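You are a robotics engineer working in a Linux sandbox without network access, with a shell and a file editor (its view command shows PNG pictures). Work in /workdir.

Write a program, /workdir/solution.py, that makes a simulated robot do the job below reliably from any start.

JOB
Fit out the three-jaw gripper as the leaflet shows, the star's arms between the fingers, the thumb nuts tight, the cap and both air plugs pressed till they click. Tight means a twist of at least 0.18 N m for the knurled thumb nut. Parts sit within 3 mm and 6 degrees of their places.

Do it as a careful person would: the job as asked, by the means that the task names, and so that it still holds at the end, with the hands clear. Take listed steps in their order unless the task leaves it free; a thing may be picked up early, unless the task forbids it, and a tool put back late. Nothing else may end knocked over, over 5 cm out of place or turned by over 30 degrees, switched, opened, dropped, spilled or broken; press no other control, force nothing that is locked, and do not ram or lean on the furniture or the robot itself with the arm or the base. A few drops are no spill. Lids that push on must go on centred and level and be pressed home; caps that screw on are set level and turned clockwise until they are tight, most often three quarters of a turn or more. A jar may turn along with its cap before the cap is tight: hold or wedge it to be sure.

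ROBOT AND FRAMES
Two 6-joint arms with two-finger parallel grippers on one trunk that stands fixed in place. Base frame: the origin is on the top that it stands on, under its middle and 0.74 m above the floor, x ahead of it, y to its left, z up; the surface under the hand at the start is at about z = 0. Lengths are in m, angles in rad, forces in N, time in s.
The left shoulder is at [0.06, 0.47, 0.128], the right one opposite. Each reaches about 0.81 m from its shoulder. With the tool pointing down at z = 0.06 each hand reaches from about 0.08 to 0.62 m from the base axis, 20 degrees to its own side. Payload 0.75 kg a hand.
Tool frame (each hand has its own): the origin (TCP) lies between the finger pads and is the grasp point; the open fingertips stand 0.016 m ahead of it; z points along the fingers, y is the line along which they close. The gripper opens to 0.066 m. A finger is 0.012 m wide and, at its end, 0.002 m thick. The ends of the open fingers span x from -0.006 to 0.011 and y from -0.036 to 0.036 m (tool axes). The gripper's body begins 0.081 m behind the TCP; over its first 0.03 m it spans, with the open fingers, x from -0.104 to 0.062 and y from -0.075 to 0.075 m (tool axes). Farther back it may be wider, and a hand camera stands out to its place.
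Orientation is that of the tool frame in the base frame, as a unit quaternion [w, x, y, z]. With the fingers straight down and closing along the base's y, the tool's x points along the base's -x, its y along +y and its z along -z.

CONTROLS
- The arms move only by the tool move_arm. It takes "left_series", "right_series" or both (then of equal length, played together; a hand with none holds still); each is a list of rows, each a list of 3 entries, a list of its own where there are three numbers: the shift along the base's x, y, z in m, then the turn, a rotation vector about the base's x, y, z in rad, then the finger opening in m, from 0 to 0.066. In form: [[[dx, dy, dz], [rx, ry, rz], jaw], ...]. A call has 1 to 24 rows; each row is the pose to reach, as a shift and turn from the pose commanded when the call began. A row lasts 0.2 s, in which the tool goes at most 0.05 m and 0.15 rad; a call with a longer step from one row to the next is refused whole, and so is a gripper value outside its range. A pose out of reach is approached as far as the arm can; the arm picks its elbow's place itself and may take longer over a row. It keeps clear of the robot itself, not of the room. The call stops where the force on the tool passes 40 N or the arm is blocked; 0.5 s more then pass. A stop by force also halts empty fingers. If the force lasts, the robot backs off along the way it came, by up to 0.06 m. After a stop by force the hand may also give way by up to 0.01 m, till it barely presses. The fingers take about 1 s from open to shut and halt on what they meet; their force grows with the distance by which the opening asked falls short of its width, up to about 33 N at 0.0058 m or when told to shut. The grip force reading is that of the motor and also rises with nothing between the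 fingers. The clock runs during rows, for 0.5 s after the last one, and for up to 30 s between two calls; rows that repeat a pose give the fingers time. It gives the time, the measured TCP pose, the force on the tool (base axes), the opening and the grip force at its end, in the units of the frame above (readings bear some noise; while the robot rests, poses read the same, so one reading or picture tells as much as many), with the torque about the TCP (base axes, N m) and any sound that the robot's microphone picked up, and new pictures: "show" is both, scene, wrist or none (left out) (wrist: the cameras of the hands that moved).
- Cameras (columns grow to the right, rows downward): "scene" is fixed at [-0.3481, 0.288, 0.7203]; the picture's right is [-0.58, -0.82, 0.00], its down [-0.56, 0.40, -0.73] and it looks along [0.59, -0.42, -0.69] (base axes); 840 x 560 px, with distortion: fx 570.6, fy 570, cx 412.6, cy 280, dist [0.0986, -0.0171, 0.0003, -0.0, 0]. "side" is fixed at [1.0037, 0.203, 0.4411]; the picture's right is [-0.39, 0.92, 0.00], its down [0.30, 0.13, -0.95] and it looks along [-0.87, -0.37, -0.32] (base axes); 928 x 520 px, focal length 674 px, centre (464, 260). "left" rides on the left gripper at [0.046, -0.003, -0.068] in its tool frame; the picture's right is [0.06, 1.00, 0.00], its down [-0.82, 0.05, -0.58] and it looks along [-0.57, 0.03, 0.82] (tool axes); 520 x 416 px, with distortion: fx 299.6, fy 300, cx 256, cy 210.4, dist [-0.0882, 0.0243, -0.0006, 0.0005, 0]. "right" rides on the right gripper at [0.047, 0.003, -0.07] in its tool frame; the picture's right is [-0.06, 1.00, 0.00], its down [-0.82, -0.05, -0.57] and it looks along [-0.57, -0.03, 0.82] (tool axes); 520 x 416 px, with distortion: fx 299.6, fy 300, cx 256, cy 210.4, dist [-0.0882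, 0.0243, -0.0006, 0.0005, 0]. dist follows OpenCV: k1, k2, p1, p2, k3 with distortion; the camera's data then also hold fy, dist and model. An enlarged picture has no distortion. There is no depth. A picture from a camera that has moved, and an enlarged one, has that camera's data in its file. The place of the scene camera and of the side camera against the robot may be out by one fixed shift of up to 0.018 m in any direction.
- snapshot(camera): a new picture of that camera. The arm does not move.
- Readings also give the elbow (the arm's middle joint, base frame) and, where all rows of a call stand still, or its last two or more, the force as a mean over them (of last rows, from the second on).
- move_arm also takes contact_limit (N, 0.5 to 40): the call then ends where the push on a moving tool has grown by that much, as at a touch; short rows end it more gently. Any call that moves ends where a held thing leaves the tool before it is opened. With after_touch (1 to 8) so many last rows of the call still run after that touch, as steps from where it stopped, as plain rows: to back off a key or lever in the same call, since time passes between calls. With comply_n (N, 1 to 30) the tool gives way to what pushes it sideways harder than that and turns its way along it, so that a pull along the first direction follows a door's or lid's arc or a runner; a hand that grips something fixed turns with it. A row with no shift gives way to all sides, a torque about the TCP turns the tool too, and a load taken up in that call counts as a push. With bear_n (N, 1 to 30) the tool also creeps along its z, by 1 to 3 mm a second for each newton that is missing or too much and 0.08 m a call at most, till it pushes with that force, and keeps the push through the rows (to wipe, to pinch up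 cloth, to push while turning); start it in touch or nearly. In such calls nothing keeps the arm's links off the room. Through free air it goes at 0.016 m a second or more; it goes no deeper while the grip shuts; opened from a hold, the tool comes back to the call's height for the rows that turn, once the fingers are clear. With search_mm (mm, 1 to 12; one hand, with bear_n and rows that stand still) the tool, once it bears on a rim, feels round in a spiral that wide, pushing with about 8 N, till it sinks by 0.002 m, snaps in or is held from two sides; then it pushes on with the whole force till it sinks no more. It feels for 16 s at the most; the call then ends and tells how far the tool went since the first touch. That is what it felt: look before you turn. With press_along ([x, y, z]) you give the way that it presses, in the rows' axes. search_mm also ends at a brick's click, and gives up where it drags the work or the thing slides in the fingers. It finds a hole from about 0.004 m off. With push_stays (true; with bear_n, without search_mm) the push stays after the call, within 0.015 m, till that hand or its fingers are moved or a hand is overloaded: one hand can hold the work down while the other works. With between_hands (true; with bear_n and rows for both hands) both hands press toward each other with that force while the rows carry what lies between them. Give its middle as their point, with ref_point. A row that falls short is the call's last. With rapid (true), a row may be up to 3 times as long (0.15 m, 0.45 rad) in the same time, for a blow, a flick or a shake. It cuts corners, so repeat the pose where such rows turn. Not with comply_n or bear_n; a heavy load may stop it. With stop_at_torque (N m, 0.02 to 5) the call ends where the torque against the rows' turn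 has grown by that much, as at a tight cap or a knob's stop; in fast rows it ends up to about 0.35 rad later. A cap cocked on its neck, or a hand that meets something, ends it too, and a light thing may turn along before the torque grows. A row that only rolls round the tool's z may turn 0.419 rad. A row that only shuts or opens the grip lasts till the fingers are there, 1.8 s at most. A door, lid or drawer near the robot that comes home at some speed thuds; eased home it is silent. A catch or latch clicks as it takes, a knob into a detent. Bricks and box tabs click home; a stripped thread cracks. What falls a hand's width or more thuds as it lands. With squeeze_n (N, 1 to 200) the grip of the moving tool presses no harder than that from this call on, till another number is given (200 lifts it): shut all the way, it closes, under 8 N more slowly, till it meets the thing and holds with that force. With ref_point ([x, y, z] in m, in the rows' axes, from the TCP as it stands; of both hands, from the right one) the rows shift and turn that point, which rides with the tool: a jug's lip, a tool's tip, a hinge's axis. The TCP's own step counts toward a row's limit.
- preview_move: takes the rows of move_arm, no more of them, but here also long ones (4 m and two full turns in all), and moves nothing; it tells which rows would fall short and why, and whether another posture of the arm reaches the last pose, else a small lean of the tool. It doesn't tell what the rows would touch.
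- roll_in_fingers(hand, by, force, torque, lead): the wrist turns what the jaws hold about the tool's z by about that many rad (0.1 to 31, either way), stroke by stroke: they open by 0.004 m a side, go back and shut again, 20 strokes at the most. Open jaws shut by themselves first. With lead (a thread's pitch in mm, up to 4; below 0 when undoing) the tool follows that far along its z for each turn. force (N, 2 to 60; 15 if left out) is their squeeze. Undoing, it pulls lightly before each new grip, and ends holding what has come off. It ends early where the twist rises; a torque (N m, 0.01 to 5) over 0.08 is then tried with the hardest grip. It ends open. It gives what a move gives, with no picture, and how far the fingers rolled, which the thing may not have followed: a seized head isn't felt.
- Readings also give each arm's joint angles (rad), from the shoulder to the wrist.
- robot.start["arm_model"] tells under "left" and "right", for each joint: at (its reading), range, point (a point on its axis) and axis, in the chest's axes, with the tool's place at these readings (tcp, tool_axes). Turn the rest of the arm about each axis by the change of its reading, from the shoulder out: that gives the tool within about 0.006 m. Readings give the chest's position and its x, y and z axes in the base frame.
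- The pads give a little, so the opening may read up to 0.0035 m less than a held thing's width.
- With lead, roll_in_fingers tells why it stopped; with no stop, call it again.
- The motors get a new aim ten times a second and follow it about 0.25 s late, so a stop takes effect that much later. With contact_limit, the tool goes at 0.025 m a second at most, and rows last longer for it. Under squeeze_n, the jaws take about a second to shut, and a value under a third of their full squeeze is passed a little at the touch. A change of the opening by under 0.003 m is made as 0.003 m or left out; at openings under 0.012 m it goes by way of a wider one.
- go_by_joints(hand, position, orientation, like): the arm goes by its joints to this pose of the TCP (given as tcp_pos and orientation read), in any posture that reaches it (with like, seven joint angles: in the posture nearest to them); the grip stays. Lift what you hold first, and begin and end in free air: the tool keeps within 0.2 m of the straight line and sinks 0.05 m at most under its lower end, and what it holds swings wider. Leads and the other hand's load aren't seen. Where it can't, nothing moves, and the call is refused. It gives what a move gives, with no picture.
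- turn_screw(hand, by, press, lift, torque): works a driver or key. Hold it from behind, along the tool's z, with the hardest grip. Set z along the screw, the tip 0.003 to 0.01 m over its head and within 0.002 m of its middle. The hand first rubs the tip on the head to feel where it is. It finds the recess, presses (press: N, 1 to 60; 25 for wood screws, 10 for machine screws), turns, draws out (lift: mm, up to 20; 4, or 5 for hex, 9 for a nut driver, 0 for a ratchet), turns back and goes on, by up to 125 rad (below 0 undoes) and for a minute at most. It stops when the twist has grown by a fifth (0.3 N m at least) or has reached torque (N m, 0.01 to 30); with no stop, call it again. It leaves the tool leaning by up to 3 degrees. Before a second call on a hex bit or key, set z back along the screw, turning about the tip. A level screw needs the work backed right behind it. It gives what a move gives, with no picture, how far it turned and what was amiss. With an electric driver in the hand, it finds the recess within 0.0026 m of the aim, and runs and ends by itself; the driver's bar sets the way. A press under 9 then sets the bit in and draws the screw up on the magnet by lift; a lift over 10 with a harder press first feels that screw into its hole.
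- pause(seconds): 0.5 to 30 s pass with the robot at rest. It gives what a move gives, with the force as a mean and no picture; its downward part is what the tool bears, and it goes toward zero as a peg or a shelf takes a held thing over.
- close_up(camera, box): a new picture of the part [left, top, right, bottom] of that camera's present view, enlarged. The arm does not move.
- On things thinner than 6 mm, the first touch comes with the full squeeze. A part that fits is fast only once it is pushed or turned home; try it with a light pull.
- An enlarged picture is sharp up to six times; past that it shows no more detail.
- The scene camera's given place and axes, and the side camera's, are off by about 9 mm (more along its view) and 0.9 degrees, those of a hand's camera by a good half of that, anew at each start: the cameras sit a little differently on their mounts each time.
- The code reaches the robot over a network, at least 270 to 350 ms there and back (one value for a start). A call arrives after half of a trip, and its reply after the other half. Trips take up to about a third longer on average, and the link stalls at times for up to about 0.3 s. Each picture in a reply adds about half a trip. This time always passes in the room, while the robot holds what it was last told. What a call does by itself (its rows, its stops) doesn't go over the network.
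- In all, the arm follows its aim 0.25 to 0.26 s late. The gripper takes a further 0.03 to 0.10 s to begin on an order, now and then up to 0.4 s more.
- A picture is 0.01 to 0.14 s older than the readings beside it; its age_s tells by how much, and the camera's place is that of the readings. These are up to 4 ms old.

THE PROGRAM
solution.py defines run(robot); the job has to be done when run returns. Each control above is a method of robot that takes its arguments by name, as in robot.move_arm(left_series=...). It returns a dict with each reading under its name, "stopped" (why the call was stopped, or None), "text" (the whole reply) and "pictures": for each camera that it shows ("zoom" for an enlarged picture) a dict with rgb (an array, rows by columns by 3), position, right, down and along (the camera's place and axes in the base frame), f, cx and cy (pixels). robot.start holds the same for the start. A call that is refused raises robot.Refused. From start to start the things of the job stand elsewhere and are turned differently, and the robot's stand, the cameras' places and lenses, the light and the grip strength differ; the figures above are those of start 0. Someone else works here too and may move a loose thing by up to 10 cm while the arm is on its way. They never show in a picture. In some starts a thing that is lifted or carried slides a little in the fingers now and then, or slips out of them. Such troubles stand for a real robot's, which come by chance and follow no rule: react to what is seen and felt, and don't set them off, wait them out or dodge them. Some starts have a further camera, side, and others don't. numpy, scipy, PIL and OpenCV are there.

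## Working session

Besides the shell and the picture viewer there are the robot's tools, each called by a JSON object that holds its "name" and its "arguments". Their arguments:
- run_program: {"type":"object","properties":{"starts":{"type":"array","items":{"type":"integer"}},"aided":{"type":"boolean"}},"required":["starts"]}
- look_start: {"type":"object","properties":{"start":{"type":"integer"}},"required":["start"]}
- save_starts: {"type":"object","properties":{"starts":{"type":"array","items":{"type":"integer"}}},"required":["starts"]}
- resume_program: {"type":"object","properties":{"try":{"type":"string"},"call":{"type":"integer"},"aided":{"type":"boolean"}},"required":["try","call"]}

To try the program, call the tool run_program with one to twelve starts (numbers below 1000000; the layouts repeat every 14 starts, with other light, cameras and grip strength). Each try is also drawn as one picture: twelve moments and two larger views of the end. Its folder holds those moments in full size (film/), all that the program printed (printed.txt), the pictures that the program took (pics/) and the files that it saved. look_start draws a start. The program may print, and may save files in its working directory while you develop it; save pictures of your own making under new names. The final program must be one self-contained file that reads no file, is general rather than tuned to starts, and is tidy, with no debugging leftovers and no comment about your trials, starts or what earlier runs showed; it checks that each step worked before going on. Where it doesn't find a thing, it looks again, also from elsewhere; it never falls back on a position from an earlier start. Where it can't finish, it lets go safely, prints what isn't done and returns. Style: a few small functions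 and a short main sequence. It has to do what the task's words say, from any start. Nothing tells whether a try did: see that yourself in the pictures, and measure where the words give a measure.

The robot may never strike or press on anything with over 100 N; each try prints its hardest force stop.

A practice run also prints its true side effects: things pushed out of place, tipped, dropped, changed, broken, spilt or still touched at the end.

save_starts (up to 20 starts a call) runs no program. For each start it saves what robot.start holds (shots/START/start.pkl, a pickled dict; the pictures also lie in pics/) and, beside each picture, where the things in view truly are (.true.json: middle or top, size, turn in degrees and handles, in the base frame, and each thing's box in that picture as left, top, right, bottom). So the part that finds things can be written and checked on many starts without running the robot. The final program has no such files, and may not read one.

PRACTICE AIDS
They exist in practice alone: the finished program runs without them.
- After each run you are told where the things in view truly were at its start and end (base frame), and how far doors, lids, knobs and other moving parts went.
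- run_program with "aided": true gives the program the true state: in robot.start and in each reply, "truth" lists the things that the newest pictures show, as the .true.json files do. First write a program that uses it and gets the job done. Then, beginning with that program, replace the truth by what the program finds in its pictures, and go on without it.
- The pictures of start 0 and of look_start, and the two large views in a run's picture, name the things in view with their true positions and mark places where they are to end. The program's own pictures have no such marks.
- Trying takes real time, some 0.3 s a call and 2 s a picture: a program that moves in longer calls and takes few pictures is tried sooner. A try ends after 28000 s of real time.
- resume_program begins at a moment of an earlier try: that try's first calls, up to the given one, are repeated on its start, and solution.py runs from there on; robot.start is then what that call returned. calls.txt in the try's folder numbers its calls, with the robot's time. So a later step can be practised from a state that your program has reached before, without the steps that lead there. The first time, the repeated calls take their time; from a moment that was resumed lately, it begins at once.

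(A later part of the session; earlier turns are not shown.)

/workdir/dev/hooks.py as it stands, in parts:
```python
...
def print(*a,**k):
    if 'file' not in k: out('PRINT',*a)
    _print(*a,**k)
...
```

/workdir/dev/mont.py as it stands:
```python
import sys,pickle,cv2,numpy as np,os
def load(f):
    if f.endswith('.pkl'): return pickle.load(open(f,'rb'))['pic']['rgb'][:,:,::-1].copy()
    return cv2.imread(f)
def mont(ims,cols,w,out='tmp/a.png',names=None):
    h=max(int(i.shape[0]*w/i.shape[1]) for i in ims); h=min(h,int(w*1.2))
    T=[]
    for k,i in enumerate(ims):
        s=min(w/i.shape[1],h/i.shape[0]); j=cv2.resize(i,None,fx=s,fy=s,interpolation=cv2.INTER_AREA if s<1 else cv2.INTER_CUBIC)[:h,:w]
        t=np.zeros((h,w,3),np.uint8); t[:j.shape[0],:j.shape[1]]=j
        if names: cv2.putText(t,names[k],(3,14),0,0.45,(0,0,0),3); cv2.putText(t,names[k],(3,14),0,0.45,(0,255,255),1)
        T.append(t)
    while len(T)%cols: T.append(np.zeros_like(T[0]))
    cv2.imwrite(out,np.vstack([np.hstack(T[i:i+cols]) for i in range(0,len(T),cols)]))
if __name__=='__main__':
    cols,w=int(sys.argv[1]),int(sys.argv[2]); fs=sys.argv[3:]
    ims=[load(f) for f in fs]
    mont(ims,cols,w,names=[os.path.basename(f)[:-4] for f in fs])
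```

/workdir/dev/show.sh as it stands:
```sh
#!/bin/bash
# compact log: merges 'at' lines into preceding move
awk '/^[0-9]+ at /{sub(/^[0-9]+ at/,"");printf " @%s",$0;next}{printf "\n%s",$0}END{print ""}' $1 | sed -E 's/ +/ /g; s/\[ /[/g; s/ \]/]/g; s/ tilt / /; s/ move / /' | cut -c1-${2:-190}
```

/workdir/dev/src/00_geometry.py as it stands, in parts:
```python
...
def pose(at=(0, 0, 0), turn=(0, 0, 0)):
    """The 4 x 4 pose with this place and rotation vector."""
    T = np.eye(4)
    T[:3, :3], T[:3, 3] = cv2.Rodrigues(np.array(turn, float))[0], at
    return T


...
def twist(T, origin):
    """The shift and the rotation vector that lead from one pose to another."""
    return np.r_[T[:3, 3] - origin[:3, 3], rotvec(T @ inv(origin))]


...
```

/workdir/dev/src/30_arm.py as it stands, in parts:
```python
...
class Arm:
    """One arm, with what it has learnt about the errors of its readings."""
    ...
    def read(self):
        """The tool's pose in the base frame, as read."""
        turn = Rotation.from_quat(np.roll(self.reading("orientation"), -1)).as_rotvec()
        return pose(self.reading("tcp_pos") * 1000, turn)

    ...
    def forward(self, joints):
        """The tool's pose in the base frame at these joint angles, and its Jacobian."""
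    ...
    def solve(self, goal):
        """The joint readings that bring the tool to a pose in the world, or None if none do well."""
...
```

```bash
cd /workdir && dev/show.sh runs/016_start33/out.txt 130 | awk '$1>=586 && $1<=622'; echo; dev/show.sh runs/016_start33/out.txt 130 | awk '($1>=486 && $1<=505) || ($1>=538 && $1<=556)'
```

```text
586 . l 24 t1035 [65.4 193.3 228.4] [1.8 -2.1] F [6.2 -7. 2.] tz-0.02 w11 gap 42.9 
587 . l 11 t1038 [80.1 333.2 230.5] [-0.8 -0.9] F [5.6 -3.2 2.3] tz-0.02 w2 gap 42.9 
589 . r 24 t1044 [42.3 -129.4 228.7] [-0.7 0.5] F [-3.5 -8.2 -5.3] tz-0.05 w-12 gap 39.6 
590 . r 12 t1047 [34.2 -60.7 169.5] [-0.1 -0.7] F [2.5 6.1 2.5] tz-0.03 w-20 gap 39.6 
591 trim [0.5] [0.2 2.1 -1.6] [0.4 -0.2 -0.1]
592 . r 2 t1049 [33.4 -59.7 160.1] [-0.1 -0.5] F [3. 7.7 2.9] tz-0.03 w-20 gap 39.6 
593 . r 4 t1051 [34.3 -58.5 144.4] [0.2 0.2] F [1.7 5.9 3.] tz-0.02 w-20 gap 39.6 
594 . r 2 t1052 [34.4 -59.7 138.2] [0.2 0.1] F [2.8 6.6 2.5] tz0.05 w-20 gap 39.6 
595 ? right hand would fall short: row 14 (row 14: joint 6 at its end (1 is at the shoulder); short by 0.001 m and 0.087 rad; no c
596 STAND right [-20. -138. 138.]
597 . r 7 t1055 [33.8 -61.2 142.] [-1. -0.1] F [-3.2 -8.5 -2.8] tz0.00 w-157 gap 39.6 
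598 . r 1 t1056 [35.4 -60.6 141.9] [-0.5 0.1] F [-0.2 -4.1 2.1] tz-0.01 w-158 gap 39.6 
599 . r 1 t1057 [35.4 -59.1 139.6] [0.1 0.2] F [0.1 1. 4.] tz0.05 w-158 gap 39.6 
600 . r 1 t1058 [34.9 -59.5 136.7] [0. 0.1] F [1.2 2.7 2.9] tz0.04 w-158 gap 39.6 
601 . r 1 t1060 [34.7 -59.5 136.4] [0. 0.1] F [-1.1 -4.1 3.7] tz-0.01 w-157 gap 24.4 
602 . r 1 t1060 [34.7 -59.5 136.4] [0. 0.1] F [1.6 2. 8.4] tz0.06 w-157 gap 24.4 
603 . r 1 t1062 [34.7 -59.5 136.4] [0. 0.1] F [0.4 0.6 9.4] tz0.04 w-157 gap 24.4 
604 . r 1 t1063 [34.9 -59.4 136.] [0. 0.1] F [1.1 -0.2 2.6] tz0.03 w-157 gap 39.6 
605 . r 7 t1064 [34. -59.1 134.5] [0.4 -0.2] F [-1.2 -4.2 0.6] tz-0.04 w-175 gap 39.6 right hand out of reach, approached as far a
606 . r 6 t1065 [33.1 -58.7 134.3] [0.4 -0.2] F [0. -3.3 0.9] tz0.00 w-175 gap 39.6 right hand out of reach, approached as far as 
607 . r 2 t1066 [32.2 -60. 132.9] [-0.1 -0.6] F [-1. -4.4 -0.7] tz0.02 w-163 gap 39.6 
608 . r 1 t1067 [33.4 -60.4 132.9] [0.1 -0.6] F [-1.1 -1.4 0.7] tz0.04 w-159 gap 39.6 
609 . r 1 t1068 [33.7 -60.4 133.] [-0.4 -0.5] F [-3.3 -6.3 -2.5] tz0.03 w-158 gap 39.6 
610 . r 1 t1069 [33.9 -60.1 133.4] [-0.4 -0.5] F [-3.4 -6.8 -0.7] tz0.02 w-158 gap 24.4 
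611 . r 1 t1070 [34.1 -59.9 133.7] [-0.4 -0.4] F [-4.5 -9.1 0.4] tz0.02 w-158 gap 24.4 
612 . r 1 t1072 [34.1 -59.7 133.9] [-0.4 -0.4] F [-3. -5. -2.] tz-0.01 w-158 gap 40.6 
613 . r 7 t1073 [34.7 -59.7 134.] [-0. -0.5] F [-0.8 -3. -0.3] tz0.02 w-175 gap 40.6 right hand out of reach, approached as far as
614 . r 6 t1074 [34.3 -59.5 134.1] [-0. -0.5] F [-0.9 -2.2 -1.6] tz0.02 w-175 gap 40.6 right hand out of reach, approached as far 
615 . r 2 t1075 [34.3 -57.8 133.3] [0.4 -0.1] F [2.9 7.6 2.5] tz0.03 w-163 gap 40.6 
616 . r 1 t1076 [33.9 -59.1 131.6] [0.4 -0.4] F [3.4 8.8 2.6] tz0.01 w-159 gap 40.6 
617 . r 1 t1077 [34.3 -59.5 131.6] [-0.2 -0.2] F [3.2 8.4 -0.4] tz0.04 w-158 gap 40.6 
618 . r 1 t1078 [34.6 -59.4 131.8] [-0.2 -0.2] F [2.6 7.6 -0.2] tz0.01 w-158 gap 23.1 
619 . r 1 t1079 [34.5 -59.4 132.] [-0.2 -0.] F [2.6 8.5 -1.] tz-0.03 w-158 gap 23.1 
620 . r 1 t1081 [34.4 -59.4 132.1] [-0.2 -0.] F [2.7 8.8 1.3] tz-0.02 w-158 gap 39.9 
621 . r 7 t1082 [34.7 -59.6 132.2] [0. -0.2] F [3.6 7.2 0.5] tz-0.03 w-175 gap 39.9 right hand out of reach, approached as far as 
622 . r 6 t1083 [34.2 -59.4 132.4] [0.4 -0.3] F [3.5 8.6 0.] tz-0.04 w-175 gap 39.9 right hand out of reach, approached as far as 

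486 . l 2 t850 [-69.8 0.2 140.7] [0.1 -0.5] F [0.6 2.4 0.2] tz-0.04 w53 gap 39.6 
487 . l 1 t851 [-69.7 -0.1 139.3] [0.2 -0.2] F [1.2 -2.5 4.1] tz-0.03 w53 gap 39.6 
488 . l 1 t852 [-69.8 -0. 137.5] [0.1 -0.1] F [1.1 -1.2 3.4] tz-0.01 w53 gap 39.6 
489 ? left hand would fall short: row 11, 12, 13, 14 (row 11: joint 6 at its end (1 is at the shoulder); short by 0.001 m and 0.05
490 STAND left [53. -103. 160.]
491 . l 5 t854 [-68.9 3.1 133.6] [0.2 2.2] F [-0.9 8.4 -2.5] tz0.02 w156 gap 39.6 
492 . l 1 t855 [-69.9 0.6 133.7] [-0. 1.5] F [-0.5 2.9 -0.5] tz-0.01 w156 gap 39.6 
493 . l 1 t856 [-69.2 -2.2 133.5] [-0.2 0.7] F [0.2 -5.5 2.2] tz-0.02 w156 gap 39.6 
494 . l 1 t858 [-69.2 -1.9 131.4] [-0.2 0.7] F [1.7 -12.7 2.5] tz0.06 w156 gap 39.6 
495 . l 1 t859 [-69.2 -1.8 131.3] [-0.3 0.6] F [1.1 -12.7 1.2] tz-0.01 w157 gap 23.4 
496 . l 1 t860 [-69.2 -1.8 131.4] [-0.3 0.3] F [0.6 -11.1 4.4] tz0.00 w156 gap 23.4 
497 . l 10 t863 [-68.7 2. 130.1] [-1.5 -0.9] F [1.2 -1.3 3.1] tz0.04 w-9 gap 23.1 
498 . l 6 t865 [-66.6 0.1 129.8] [-1.8 -0.5] F [-0.7 5.7 -7.5] tz0.07 w-107 gap 23.1 
499 . l 1 t867 [-66.6 -0. 129.8] [-1.8 -0.5] F [0.3 2.7 -1.] tz0.06 w-108 gap 39.9 
500 . l 7 t869 [-67.8 -1.4 127.3] [-0.8 -1.3] F [1.5 -12.2 1.] tz0.02 w46 gap 39.9 
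501 . l 5 t871 [-68.8 1.3 132.1] [-0.1 -0.1] F [-1.1 7.9 -4.2] tz0.01 w156 gap 39.9 
502 . l 1 t872 [-68.7 1.1 134.7] [-0.1 -0.] F [-1.5 7.6 -4.6] tz0.03 w157 gap 39.9 
503 . l 1 t873 [-68.7 0.6 136.5] [-0.1 -0.] F [-1.7 7.1 -1.2] tz0.00 w157 gap 24.4 
504 . l 10 t876 [-68.7 0.3 135.6] [-1.3 -1.3] F [0.4 -2. 0.] tz-0.02 w-8 gap 24.4 
505 . l 6 t878 [-68.9 0.4 135.7] [-1.7 -0.4] F [-0.8 9. -3.2] tz0.03 w-108 gap 24.4 
538 . l 5 t945 [-69.2 0.7 134.4] [-0. 0.1] F [-0.7 7.1 -4.8] tz-0.01 w156 gap 40.6 
539 . l 1 t947 [-68.9 0.7 135.1] [-0. 0.2] F [-0.5 6.6 -2.2] tz-0.06 w157 gap 24.8 
540 . l 24 t952 [-68.6 0.3 134.3] [-1.2 -1.4] F [-1.4 3.1 1.2] tz0.01 w-6 gap 24.8 
541 . l 15 t956 [-68.8 0.5 134.4] [-1.7 -0.2] F [-0.2 7.6 -4.6] tz0.07 w-108 gap 24.8 
542 . l 1 t958 [-68.8 0.6 134.3] [-1.7 -0.2] F [0.3 -1.2 0.4] tz0.00 w-108 gap 39.9 
543 . l 7 t961 [-68.3 -2.3 130.7] [-0.7 -1.2] F [1.5 -10.5 -0.1] tz0.03 w46 gap 39.9 
544 . l 5 t962 [-69. 1.1 134.4] [-0. 0.2] F [-0.8 6.4 -4.3] tz-0.05 w157 gap 39.9 
545 . l 1 t964 [-68.6 1.1 134.8] [0.1 0.3] F [-0.8 5.6 -0.1] tz-0.06 w157 gap 25.1 
546 . l 24 t968 [-68.6 0.4 134.5] [0.1 -0.2] F [-0.3 3.3 -0.5] tz-0.22 w84 gap 25.1 stopped in row 12 (left hand): the torque grew
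547 . l 1 t969 [-68.6 0.4 134.5] [0.1 -0.2] F [-1.8 0.9 0.2] tz-0.01 w85 gap 39.9 
548 . l 4 t970 [-67.4 2. 136.6] [1.2 0.6] F [-0.4 5.1 -1.3] tz0.01 w156 gap 39.9 
549 . l 1 t971 [-68.7 1.6 136.7] [0.7 0.4] F [-0.8 7.7 -0.4] tz0.03 w157 gap 39.9 
550 . l 1 t972 [-70.7 0.6 136.7] [0.2 0.3] F [-0.8 8.6 -1.5] tz0.01 w157 gap 39.9 
551 . l 1 t973 [-69.9 0.3 136.8] [-0.1 -0.] F [-1.7 8.9 -0.9] tz0.04 w156 gap 39.9 
552 . l 1 t975 [-68.9 -0.1 137.1] [-0.1 -0.1] F [-1.3 11. 0.8] tz0.02 w156 gap 24.4 
553 . l 1 t976 [-68.9 -0.1 137.1] [-0.1 -0.] F [-2.2 10.5 -0.5] tz0.25 w155 gap 24.4 
554 . l 1 t977 [-68.9 -0.2 137.] [-0.2 0.1] F [-2.2 7.8 2.5] tz0.33 w152 gap 24.4 
555 . l 1 t978 [-69. -0.2 137.1] [-0.2 0.1] F [-3.5 14.5 0.5] tz-0.09 w152 gap 24.4 
555 TIGHTEN True
556 . l 1 t980 [-68.9 -0.2 137.1] [-0.2 0.] F [0.4 0.8 -0.8] tz0.02 w152 gap 42.2 
```

```bash
cd /workdir && dev/show.sh runs/016_start40/out.txt 150 | awk '($1>=518 && $1<=553)'; dev/show.sh runs/016_start41/out.txt 150 | awk '($1>=298 && $1<=334)'
```

```text
518 . l 2 t927 [-69.3 -0.2 137.] [-0.1 -0.] F [0.8 2.9 -4.3] tz0.04 w155 gap 39.5 
519 . l 1 t928 [-67.8 -0.6 137.6] [0.1 -0.1] F [1.4 -1.7 -0.7] tz-0.01 w156 gap 25.0 
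520 . l 10 t931 [-67.5 -0.7 137.3] [-1.6 -0.3] F [1.5 3.2 -9.6] tz0.07 w-8 gap 25.1 
521 . l 2 t932 [-67.5 -0.8 137.4] [-1.5 0.3] F [1.9 3.3 -9.8] tz0.08 w-40 gap 25.1 
522 . l 1 t934 [-69. 0.7 139.5] [-1.9 0.8] F [0.5 2.8 -3.4] tz-0.01 w-41 gap 40.1 
523 . l 7 t936 [-69.8 -1.2 135.8] [-0.8 -0.4] F [0.7 -10.5 -0.6] tz0.02 w111 gap 40.1 
524 . l 2 t937 [-69.1 -0.2 136.1] [0. -0.1] F [0.5 -3.2 -1.1] tz-0.01 w155 gap 40.1 
525 . l 1 t939 [-68. -0.3 136.3] [0.3 -0.2] F [0.7 -3.2 -2.7] tz-0.02 w156 gap 24.4 
526 . l 24 t945 [-67.9 -0.6 136.2] [-1.7 -0.3] F [0. 0.5 -10.7] tz0.02 w-7 gap 24.4 
527 . l 5 t947 [-67.8 -0.7 136.3] [-1.7 0.4] F [0.4 3.1 -10.8] tz0.08 w-41 gap 24.4 
528 . l 1 t948 [-68.4 0.1 136.5] [-1.8 0.6] F [1.1 -0.7 -3.5] tz0.03 w-41 gap 40.4 
529 . l 7 t950 [-68.9 -0.7 135.5] [-0.6 -0.5] F [1.1 -6.8 -0.3] tz0.01 w111 gap 40.4 
530 . l 2 t952 [-68.7 1. 136.6] [-0.2 -0.] F [1.2 2.7 -3.9] tz-0.01 w155 gap 40.4 
531 . l 1 t953 [-67.7 0.3 137.3] [0.1 -0.2] F [0.7 -2.5 0.1] tz0.00 w156 gap 25.0 
532 . l 24 t957 [-69.9 0.3 137.3] [-1.3 -0.4] F [0.4 1.2 -0.6] tz-0.18 w74 gap 24.4 stopped in row 13 (left hand): the torque grew by the amount asked
533 . l 1 t958 [-69.9 0.3 137.4] [-1.3 -0.4] F [0.3 5.7 -2.3] tz0.01 w75 gap 40.4 
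534 . l 4 t960 [-69.3 1.2 140.1] [-0.1 0.2] F [0.7 10.3 -1.6] tz0.02 w155 gap 40.4 
535 . l 1 t961 [-69.2 1. 139.8] [0.1 0.2] F [0.9 5.5 0.6] tz0.04 w156 gap 40.4 
536 . l 1 t962 [-69.6 -1.4 138.2] [0.1 -0.3] F [0.5 -2.8 3.] tz0.02 w155 gap 40.4 
537 . l 1 t963 [-69.4 -1. 136.2] [0. -0.4] F [-0.2 -3.5 2.7] tz0.01 w155 gap 40.4 
538 . l 1 t965 [-68.3 -1.1 135.9] [0. -0.4] F [-0.2 2.2 2.6] tz-0.01 w155 gap 25.0 
539 . l 1 t966 [-68.3 -1. 135.8] [0.1 -0.4] F [0.1 1.1 0.9] tz0.29 w153 gap 25.0 
540 . l 1 t967 [-68.4 -1. 135.8] [0.1 -0.3] F [0.6 1.5 2.8] tz0.23 w151 gap 25.0 
541 . l 1 t968 [-68.4 -1. 135.8] [-0. -0.3] F [0.2 0.3 2.5] tz0.20 w148 gap 25.0 
542 . l 1 t969 [-68.4 -0.9 135.7] [0. -0.4] F [-0.1 -1.3 3.2] tz0.19 w145 gap 25.0 
543 . l 1 t970 [-68.5 -1. 135.7] [-0. -0.4] F [-0.8 1.8 1.6] tz0.06 w142 gap 24.6 
544 . l 1 t971 [-68.7 -1.1 135.7] [-0.3 -0.4] F [-0.5 4.6 -0.6] tz0.09 w140 gap 24.4 
545 . l 1 t972 [-68.7 -1.1 135.7] [-0.1 -0.3] F [0.9 2.2 1.3] tz0.21 w138 gap 24.4 
546 . l 1 t974 [-68.6 -1.1 135.6] [-0.2 -0.3] F [0.6 4.4 0.] tz0.26 w135 gap 24.2 
546 TIGHTEN False
547 . l 24 t978 [-79.1 16. 132.8] [-3. 3.2] F [-0.6 -1.3 0.7] tz0.00 w40 gap 0.0 stopped in row 15 (left hand): the force on the tool passed its limit
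548 . l 1 t980 [-79. 16. 132.9] [-3. 3.2] F [0.6 1.2 -0.4] tz0.03 w40 gap 40.0 
549 . l 6 t982 [-103.9 3.5 137.] [-4.1 1.7] F [-15.1 -26.5 -8.5] tz-1.23 w150 gap 41.0 
550 . l 7 t984 [-103.5 1.6 136.9] [-3.9 1.3] F [0.4 -3.3 0.9] tz-0.05 w152 gap 40.2 stopped in row 5 (left hand): the force on the tool passed its lim
550 PRINT Trying again: the left arm stopped in row 5 (left hand): the force on the tool passed its limit at 42 N (the readings are from after the sto
551 . l 1 t985 [-106.2 2.4 136.8] [-4.2 1.4] F [-1.4 -5.2 2.6] tz-0.03 w152 gap 57.8 
552 . l 8 t988 [-104.9 2.7 180.5] [-4.3 2.] F [-0.2 0.6 -5.4] tz0.01 w152 gap 58.0 
298 PLAN nut cpu 7 ('left', 'tilt 0/0', 'from', '[-13.4 165.1 12.7] lean 0 yaw -75', 'to', '[34.5 59.8 108.] lean 0 yaw -90')
299 . l 24 t548 [-13. 164.1 140.4] [-0.6 -0.6] F [-0.4 -0.7 3.9] tz0.00 w3 gap 41.8 
300 . l 2 t549 [-12.8 163.8 108.3] [-0.5 -0.5] F [0.1 -1.3 3.4] tz0.01 w3 gap 41.8 
301 RECOG nut [-12. 165. 34.] [-12. 162.4 13.6] lean 0 yaw -75 [0.67, 0.67, 0.62, 0.67, 0.08, 0.1, 0.18, 0.08, 0.12, 0.66] (array([1.4, -2.7, 1.]), ar
302 . l 3 t552 [-11.3 159. 70.8] [-0.2 -0.] F [1. -1.8 3.4] tz0.00 w4 gap 41.8 
303 . l 3 t554 [-11.5 159.7 53.8] [-0.1 -0.3] F [1. -1.4 4.1] tz0.05 w3 gap 41.8 
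304 . l 1 t555 [-11.5 159.5 49.5] [-0.1 0.1] F [1.7 -1.6 3.3] tz-0.03 w3 gap 41.8 
305 . l 1 t556 [-11.5 159.8 49.] [0.1 0.1] F [0.8 -3.2 7.9] tz-0.01 w4 gap 24.5 
306 . l 7 t559 [-12.3 162.8 86.] [-0.1 0.6] F [0.2 -1.9 1.2] tz-0.01 w4 gap 0.0 stopped in row 7 (left hand): the held thing left the tool; the comman
306 PRINT Trying again: the left arm stopped in row 7 (left hand): the held thing left the tool; the commanded pose is now the measured one.
307 . l 1 t560 [-12.4 162.9 85.9] [-0.1 0.6] F [0.8 -2.7 1.6] tz-0.02 w4 gap 18.0 
308 . l 8 t563 [-12.9 164.1 130.4] [0.1 0.4] F [-0.4 -0.1 -4.7] tz-0.02 w4 gap 18.0 
310 PLAN nut cpu 5 ('left', 'tilt 0/0', 'from', '[-10.9 219.6 13.1] lean 0 yaw -80', 'to', '[34.5 59.8 108.] lean 0 yaw -90')
311 . l 18 t573 [-10.1 215.6 107.9] [0.3 -0.7] F [0.7 0. 2.9] tz-0.05 w-4 gap 42.1 
312 RECOG nut [-9. 220. 35.] [-9.7 219.1 13.9] lean 0 yaw -80 [0.67, 0.7, 0.66, 0.63, 0.07, 0.24, 0.25, 0.11, 0.34, 0.7] (array([1.2, -0.5, 0.8]), arr
313 . l 3 t576 [-10.3 215.1 70.3] [-0. -0.2] F [0.5 -1.2 4.9] tz-0.01 w-4 gap 42.1 
314 . l 3 t577 [-9.8 215.3 53.3] [-0.1 0.] F [-0.5 -1.4 4.6] tz0.01 w-4 gap 42.1 
315 . l 1 t578 [-8.3 215.6 50.4] [0. 0.1] F [-0.6 -2.4 3.8] tz0.05 w-4 gap 42.1 
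316 . l 1 t580 [-8.6 216.4 49.2] [-0.1 0.3] F [-1.5 1.2 2.9] tz0.02 w-4 gap 24.5 
317 . l 7 t582 [-9.4 219.4 86.8] [-0.3 0.6] F [0.2 -0.7 -5.5] tz-0.02 w-4 gap 24.5 
318 inspect 0.61 [2.6 -0.3 36.2] [0. 0.3 0.9] [-0.1 0.1 -0.]
319 . l 24 t588 [34.8 57.2 187.1] [-0.4 0.4] F [-1.5 6.4 -1.6] tz0.01 w-14 gap 24.5 
320 . l 1 t590 [35.9 55.7 173.4] [-0.1 -0.1] F [0.8 -1.7 1.8] tz0.04 w-15 gap 24.5 
321 inspect 0.58 [2.8 -0.2 39.3] [0.2 0. 3.1] [-0.2 0.1 0.]
322 trim [0.54] [1.7 1.1 -1.4] [-0.1 0.1 -0.]
323 . l 1 t592 [36.3 57.7 166.2] [-0.1 -0.1] F [0.9 -2.6 2.] tz0.04 w-15 gap 24.5 @ [1.5 0.7 18.9] [-0.2 -0.2 -0.2]
324 . l 1 t593 [36. 56.6 162.5] [-0.3 -0.3] F [-0.5 -1.8 2.6] tz-0.03 w-15 gap 24.5 @ [1.1 -0.6 15.2] [-0.4 -0. -0.2]
325 . l 1 t594 [35.4 56.2 157.] [-0.4 0.2] F [1.3 1.7 2.1] tz-0.05 w-14 gap 24.5 @ [0.3 -0.7 9.6] [0.1 0.1 -0.]
326 . l 1 t595 [35.3 56.3 156.7] [-0.4 0.2] F [-0.5 0.5 0.8] tz-0.01 w-14 gap 24.5 @ [0.2 -0.6 9.3] [0.1 0.1 -0.]
327 . l 1 t596 [33.9 57.2 153.7] [-0.4 0.5] F [1.8 -3.1 3.] tz-0.01 w-14 gap 24.5 @ [-1.1 0.5 6.3] [0.4 0. -0.]
328 . l 1 t597 [33.6 57.4 151.8] [-0.3 0.6] F [-1.1 1.9 -0.1] tz0.01 w-14 gap 24.5 @ [-1.3 0.8 4.5] [0.4 -0.1 -0.]
329 . l 1 t598 [33.7 56.6 151.6] [-0.2 -0.] F [0.3 -5.5 11.3] tz0.01 w-14 gap 24.5 @ [-1.2 -0.4 4.3] [-0.1 -0.1 -0.]
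330 . l 1 t599 [34. 56.5 151.6] [-0.4 -0.3] F [0. -4. 11.6] tz0.04 w-14 gap 24.5 @ [-1.1 -0.7 4.3] [-0.4 0.1 -0.]
331 . l 1 t600 [34. 56. 151.9] [-0.4 -0.7] F [-0.7 -6. 14.5] tz0.02 w-15 gap 24.5 @ [-1. -1.5 4.5] [-0.9 0.1 -0.2]
331 LOWER nut False
332 . l 1 t601 [34.9 57.5 151.9] [-0.7 -0.] F [-2.5 9.5 -3.8] tz0.06 w-15 gap 24.5 
333 . l 4 t603 [35.8 57.1 167.6] [-0.4 0.6] F [0.2 0.5 -6.1] tz-0.01 w-14 gap 24.5 
334 inspect 0.61 [4.1 -0.3 39.2] [1.3 -0.1 -0.1] [0.2 2.8 -0.]
```

```bash
cd /workdir && cat >> dev/off.py <<'EOF'
def raw(run):
    f=open(run+'/raw.pkl','rb'); o=[]
    while 1:
        try:o.append(pickle.load(f))
        except EOFError: return o
class _R: pass
def replay(run):
    """yield n, arm (with aim), args for each move"""
    ck=pickle.load(open(run+'/ck_0.pkl','rb')); r=_R(); r.start=ck['start']; arms={s:Arm(r,s) for s in('left','right')}
    for n,side,c,k,rep in raw(run):
        if c!='move_arm': continue
        a=arms[side]; a.reply=rep; row=k[side+'_series'][-1]
        if rep['stopped']: a.aim=a.read
        else:
            T=pose(turn=row[1])@a.aim; T[:3,3]=a.aim[:3,3]+np.multiply(row[0],1000); a.aim=T
        yield n,a,k
EOF
cat > dev/t26.py <<'EOF'
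from off import *
np.set_printoptions(precision=0,suppress=True)
for run,ranges in (('runs/016_start41',[(313,318),(323,333)]),('runs/016_start33',[(100,135)])):
    prev={}
    for n,a,k in replay(run):
        j=a.joints; lag=np.linalg.solve(a.forward(j)[1],twist(a.aim,a.read))
        if any(x<=n<=y for x,y in ranges): print(n,a.side[0],len(k[a.side+'_series']),'dq',1000*(j-prev[a.side]),'lag',1000*lag,'z %.0f'%a.read[2,3],'gap %.0f'%a.gap)
        prev[a.side]=j
EOF
python3 dev/t26.py | sed -E 's/ +/ /g; s/\. / /g; s/\.\]/]/g'
```

```text
313 l 3 dq [ -1 76 65 3 -131 -3] lag [-5 14 1 1 -0 -1] z 69 gap 42
314 l 3 dq [ -2 38 27 -0 -62 1] lag [-8 13 1 -0 2 -3] z 52 gap 42
315 l 1 dq [ -4 8 3 -2 -10 2] lag [-5 12 2 1 -1 -6] z 49 gap 42
316 l 1 dq [-0 3 2 1 -0 -1] lag [-5 9 1 -0 -0 -5] z 48 gap 24
317 l 7 dq [ -1 -84 -59 2 149 -4] lag [ -4 -15 -10 -2 3 -1] z 85 gap 24
323 l 1 dq [ 3 0 19 -1 -17 -1] lag [ 3 1 3 -1 -0 3] z 166 gap 24
324 l 1 dq [ -0 4 7 3 -13 -1] lag [ 5 2 6 -3 0 7] z 162 gap 24
325 l 1 dq [ 1 10 5 1 -5 4] lag [ 5 -4 12 -4 -5 6] z 156 gap 24
326 l 1 dq [ 0 -0 1 0 -1 0] lag [ 5 -6 16 -5 -8 7] z 156 gap 24
327 l 1 dq [ 4 -0 10 -2 -6 4] lag [ 2 -8 10 -4 -5 5] z 153 gap 24
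328 l 1 dq [ 1 1 5 -2 -5 2] lag [ -1 -10 7 -1 -5 2] z 151 gap 24
329 l 1 dq [ -0 -4 6 1 -12 -0] lag [-3 -6 10 -1 -6 0] z 151 gap 24
330 l 1 dq [-3 -2 2 5 -4 -4] lag [-2 -2 12 -5 -8 2] z 151 gap 24
331 l 1 dq [-1 -4 5 2 -9 -4] lag [-2 5 11 -9 -2 6] z 151 gap 24
332 l 1 dq [-3 5 -7 1 16 -0] lag [ 2 -1 -9 -10 10 8] z 151 gap 24
333 l 4 dq [ 1 1 -53 -7 61 10] lag [ 1 -36 -4 -4 7 -1] z 167 gap 24
100 l 8 dq [ 1 -13 -108 -3 139 1] lag [ 3 -32 -20 -9 8 6] z 145 gap 36
102 l 24 dq [-280 -501 376 21 111 305] lag [ -0 -10 -5 -7 2 6] z 231 gap 36
103 l 13 dq [-582 -310 288 20 -24 -33] lag [ 3 -5 6 -7 -8 4] z 230 gap 36
106 r 24 dq [ 954 49 150 7 -221 -429] lag [ 1 14 7 -3 -13 2] z 173 gap 29
107 r 6 dq [ -2 125 225 3 -348 -5] lag [ 4 21 1 -7 -14 7] z 80 gap 29
109 r 3 dq [ 4 96 62 -11 -153 4] lag [ 1 25 -3 -3 -9 7] z 41 gap 29
110 r 3 dq [ 1 55 20 -1 -72 3] lag [-2 21 -4 1 -4 3] z 23 gap 29
111 r 1 dq [-5 14 1 11 -6 -5] lag [ 2 13 -0 -6 -9 6] z 20 gap 29
112 r 1 dq [-1 1 4 0 -9 -2] lag [ 3 13 -4 -6 -1 8] z 19 gap 13
113 r 7 dq [ 3 -108 -50 -6 164 10] lag [ 0 -11 -14 -2 2 -1] z 57 gap 13
115 r 24 dq [ -67 297 -837 47 509 375] lag [ -3 10 -18 -3 8 6] z 193 gap 13
116 r 14 dq [ 3 381 -521 -41 131 314] lag [-3 1 -4 3 -4 -1] z 179 gap 13
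117 r 1 dq [ -0 0 51 -0 -60 1] lag [-5 -0 -3 7 -2 -3] z 164 gap 13
120 r 1 dq [ -4 1 23 9 -21 -2] lag [-3 -9 3 4 -7 -2] z 156 gap 13
121 r 1 dq [ 0 -1 30 0 -29 3] lag [ -4 -14 1 5 -6 -4] z 148 gap 13
122 r 1 dq [ 0 0 18 3 -22 0] lag [ -4 -20 1 4 -3 -6] z 142 gap 13
123 r 1 dq [ 0 -0 14 -1 -13 0] lag [ -4 -25 3 4 -7 -8] z 138 gap 13
124 r 1 dq [ -1 -1 24 2 -27 -1] lag [ -4 -28 -3 3 1 -9] z 131 gap 13
125 r 1 dq [ 0 -0 11 -1 -12 -0] lag [ -4 -28 -0 4 -3 -11] z 128 gap 13
126 r 1 dq [ -1 0 14 0 -17 -6] lag [ -3 -28 -2 4 0 -6] z 124 gap 13
127 r 1 dq [ 0 1 3 0 -6 -0] lag [ -3 -27 4 4 -4 -5] z 123 gap 13
128 r 1 dq [ 0 -1 10 0 -8 -0] lag [ -3 -23 0 3 -4 -2] z 121 gap 13
129 r 1 dq [ 1 -4 10 -1 -13 5] lag [ -4 -15 -3 5 1 -5] z 120 gap 13
130 r 1 dq [-1 -1 2 3 -4 -2] lag [-3 -7 -5 3 3 -4] z 120 gap 13
131 r 1 dq [ 0 0 0 0 -0 -0] lag [-3 1 -7 2 5 -4] z 120 gap 13
132 r 1 dq [-0 -0 0 0 -0 -0] lag [-2 9 -9 1 7 -4] z 120 gap 13
133 r 1 dq [ 1 1 -2 -3 4 2] lag [ -3 5 -22 4 19 -5] z 120 gap 13
134 r 1 dq [ 0 2 -5 -0 9 1] lag [ -4 3 -16 4 10 -5] z 120 gap 31
135 r 8 dq [ -1 -3 -124 1 142 0] lag [ -3 -35 -17 3 8 -4] z 159 gap 31
```

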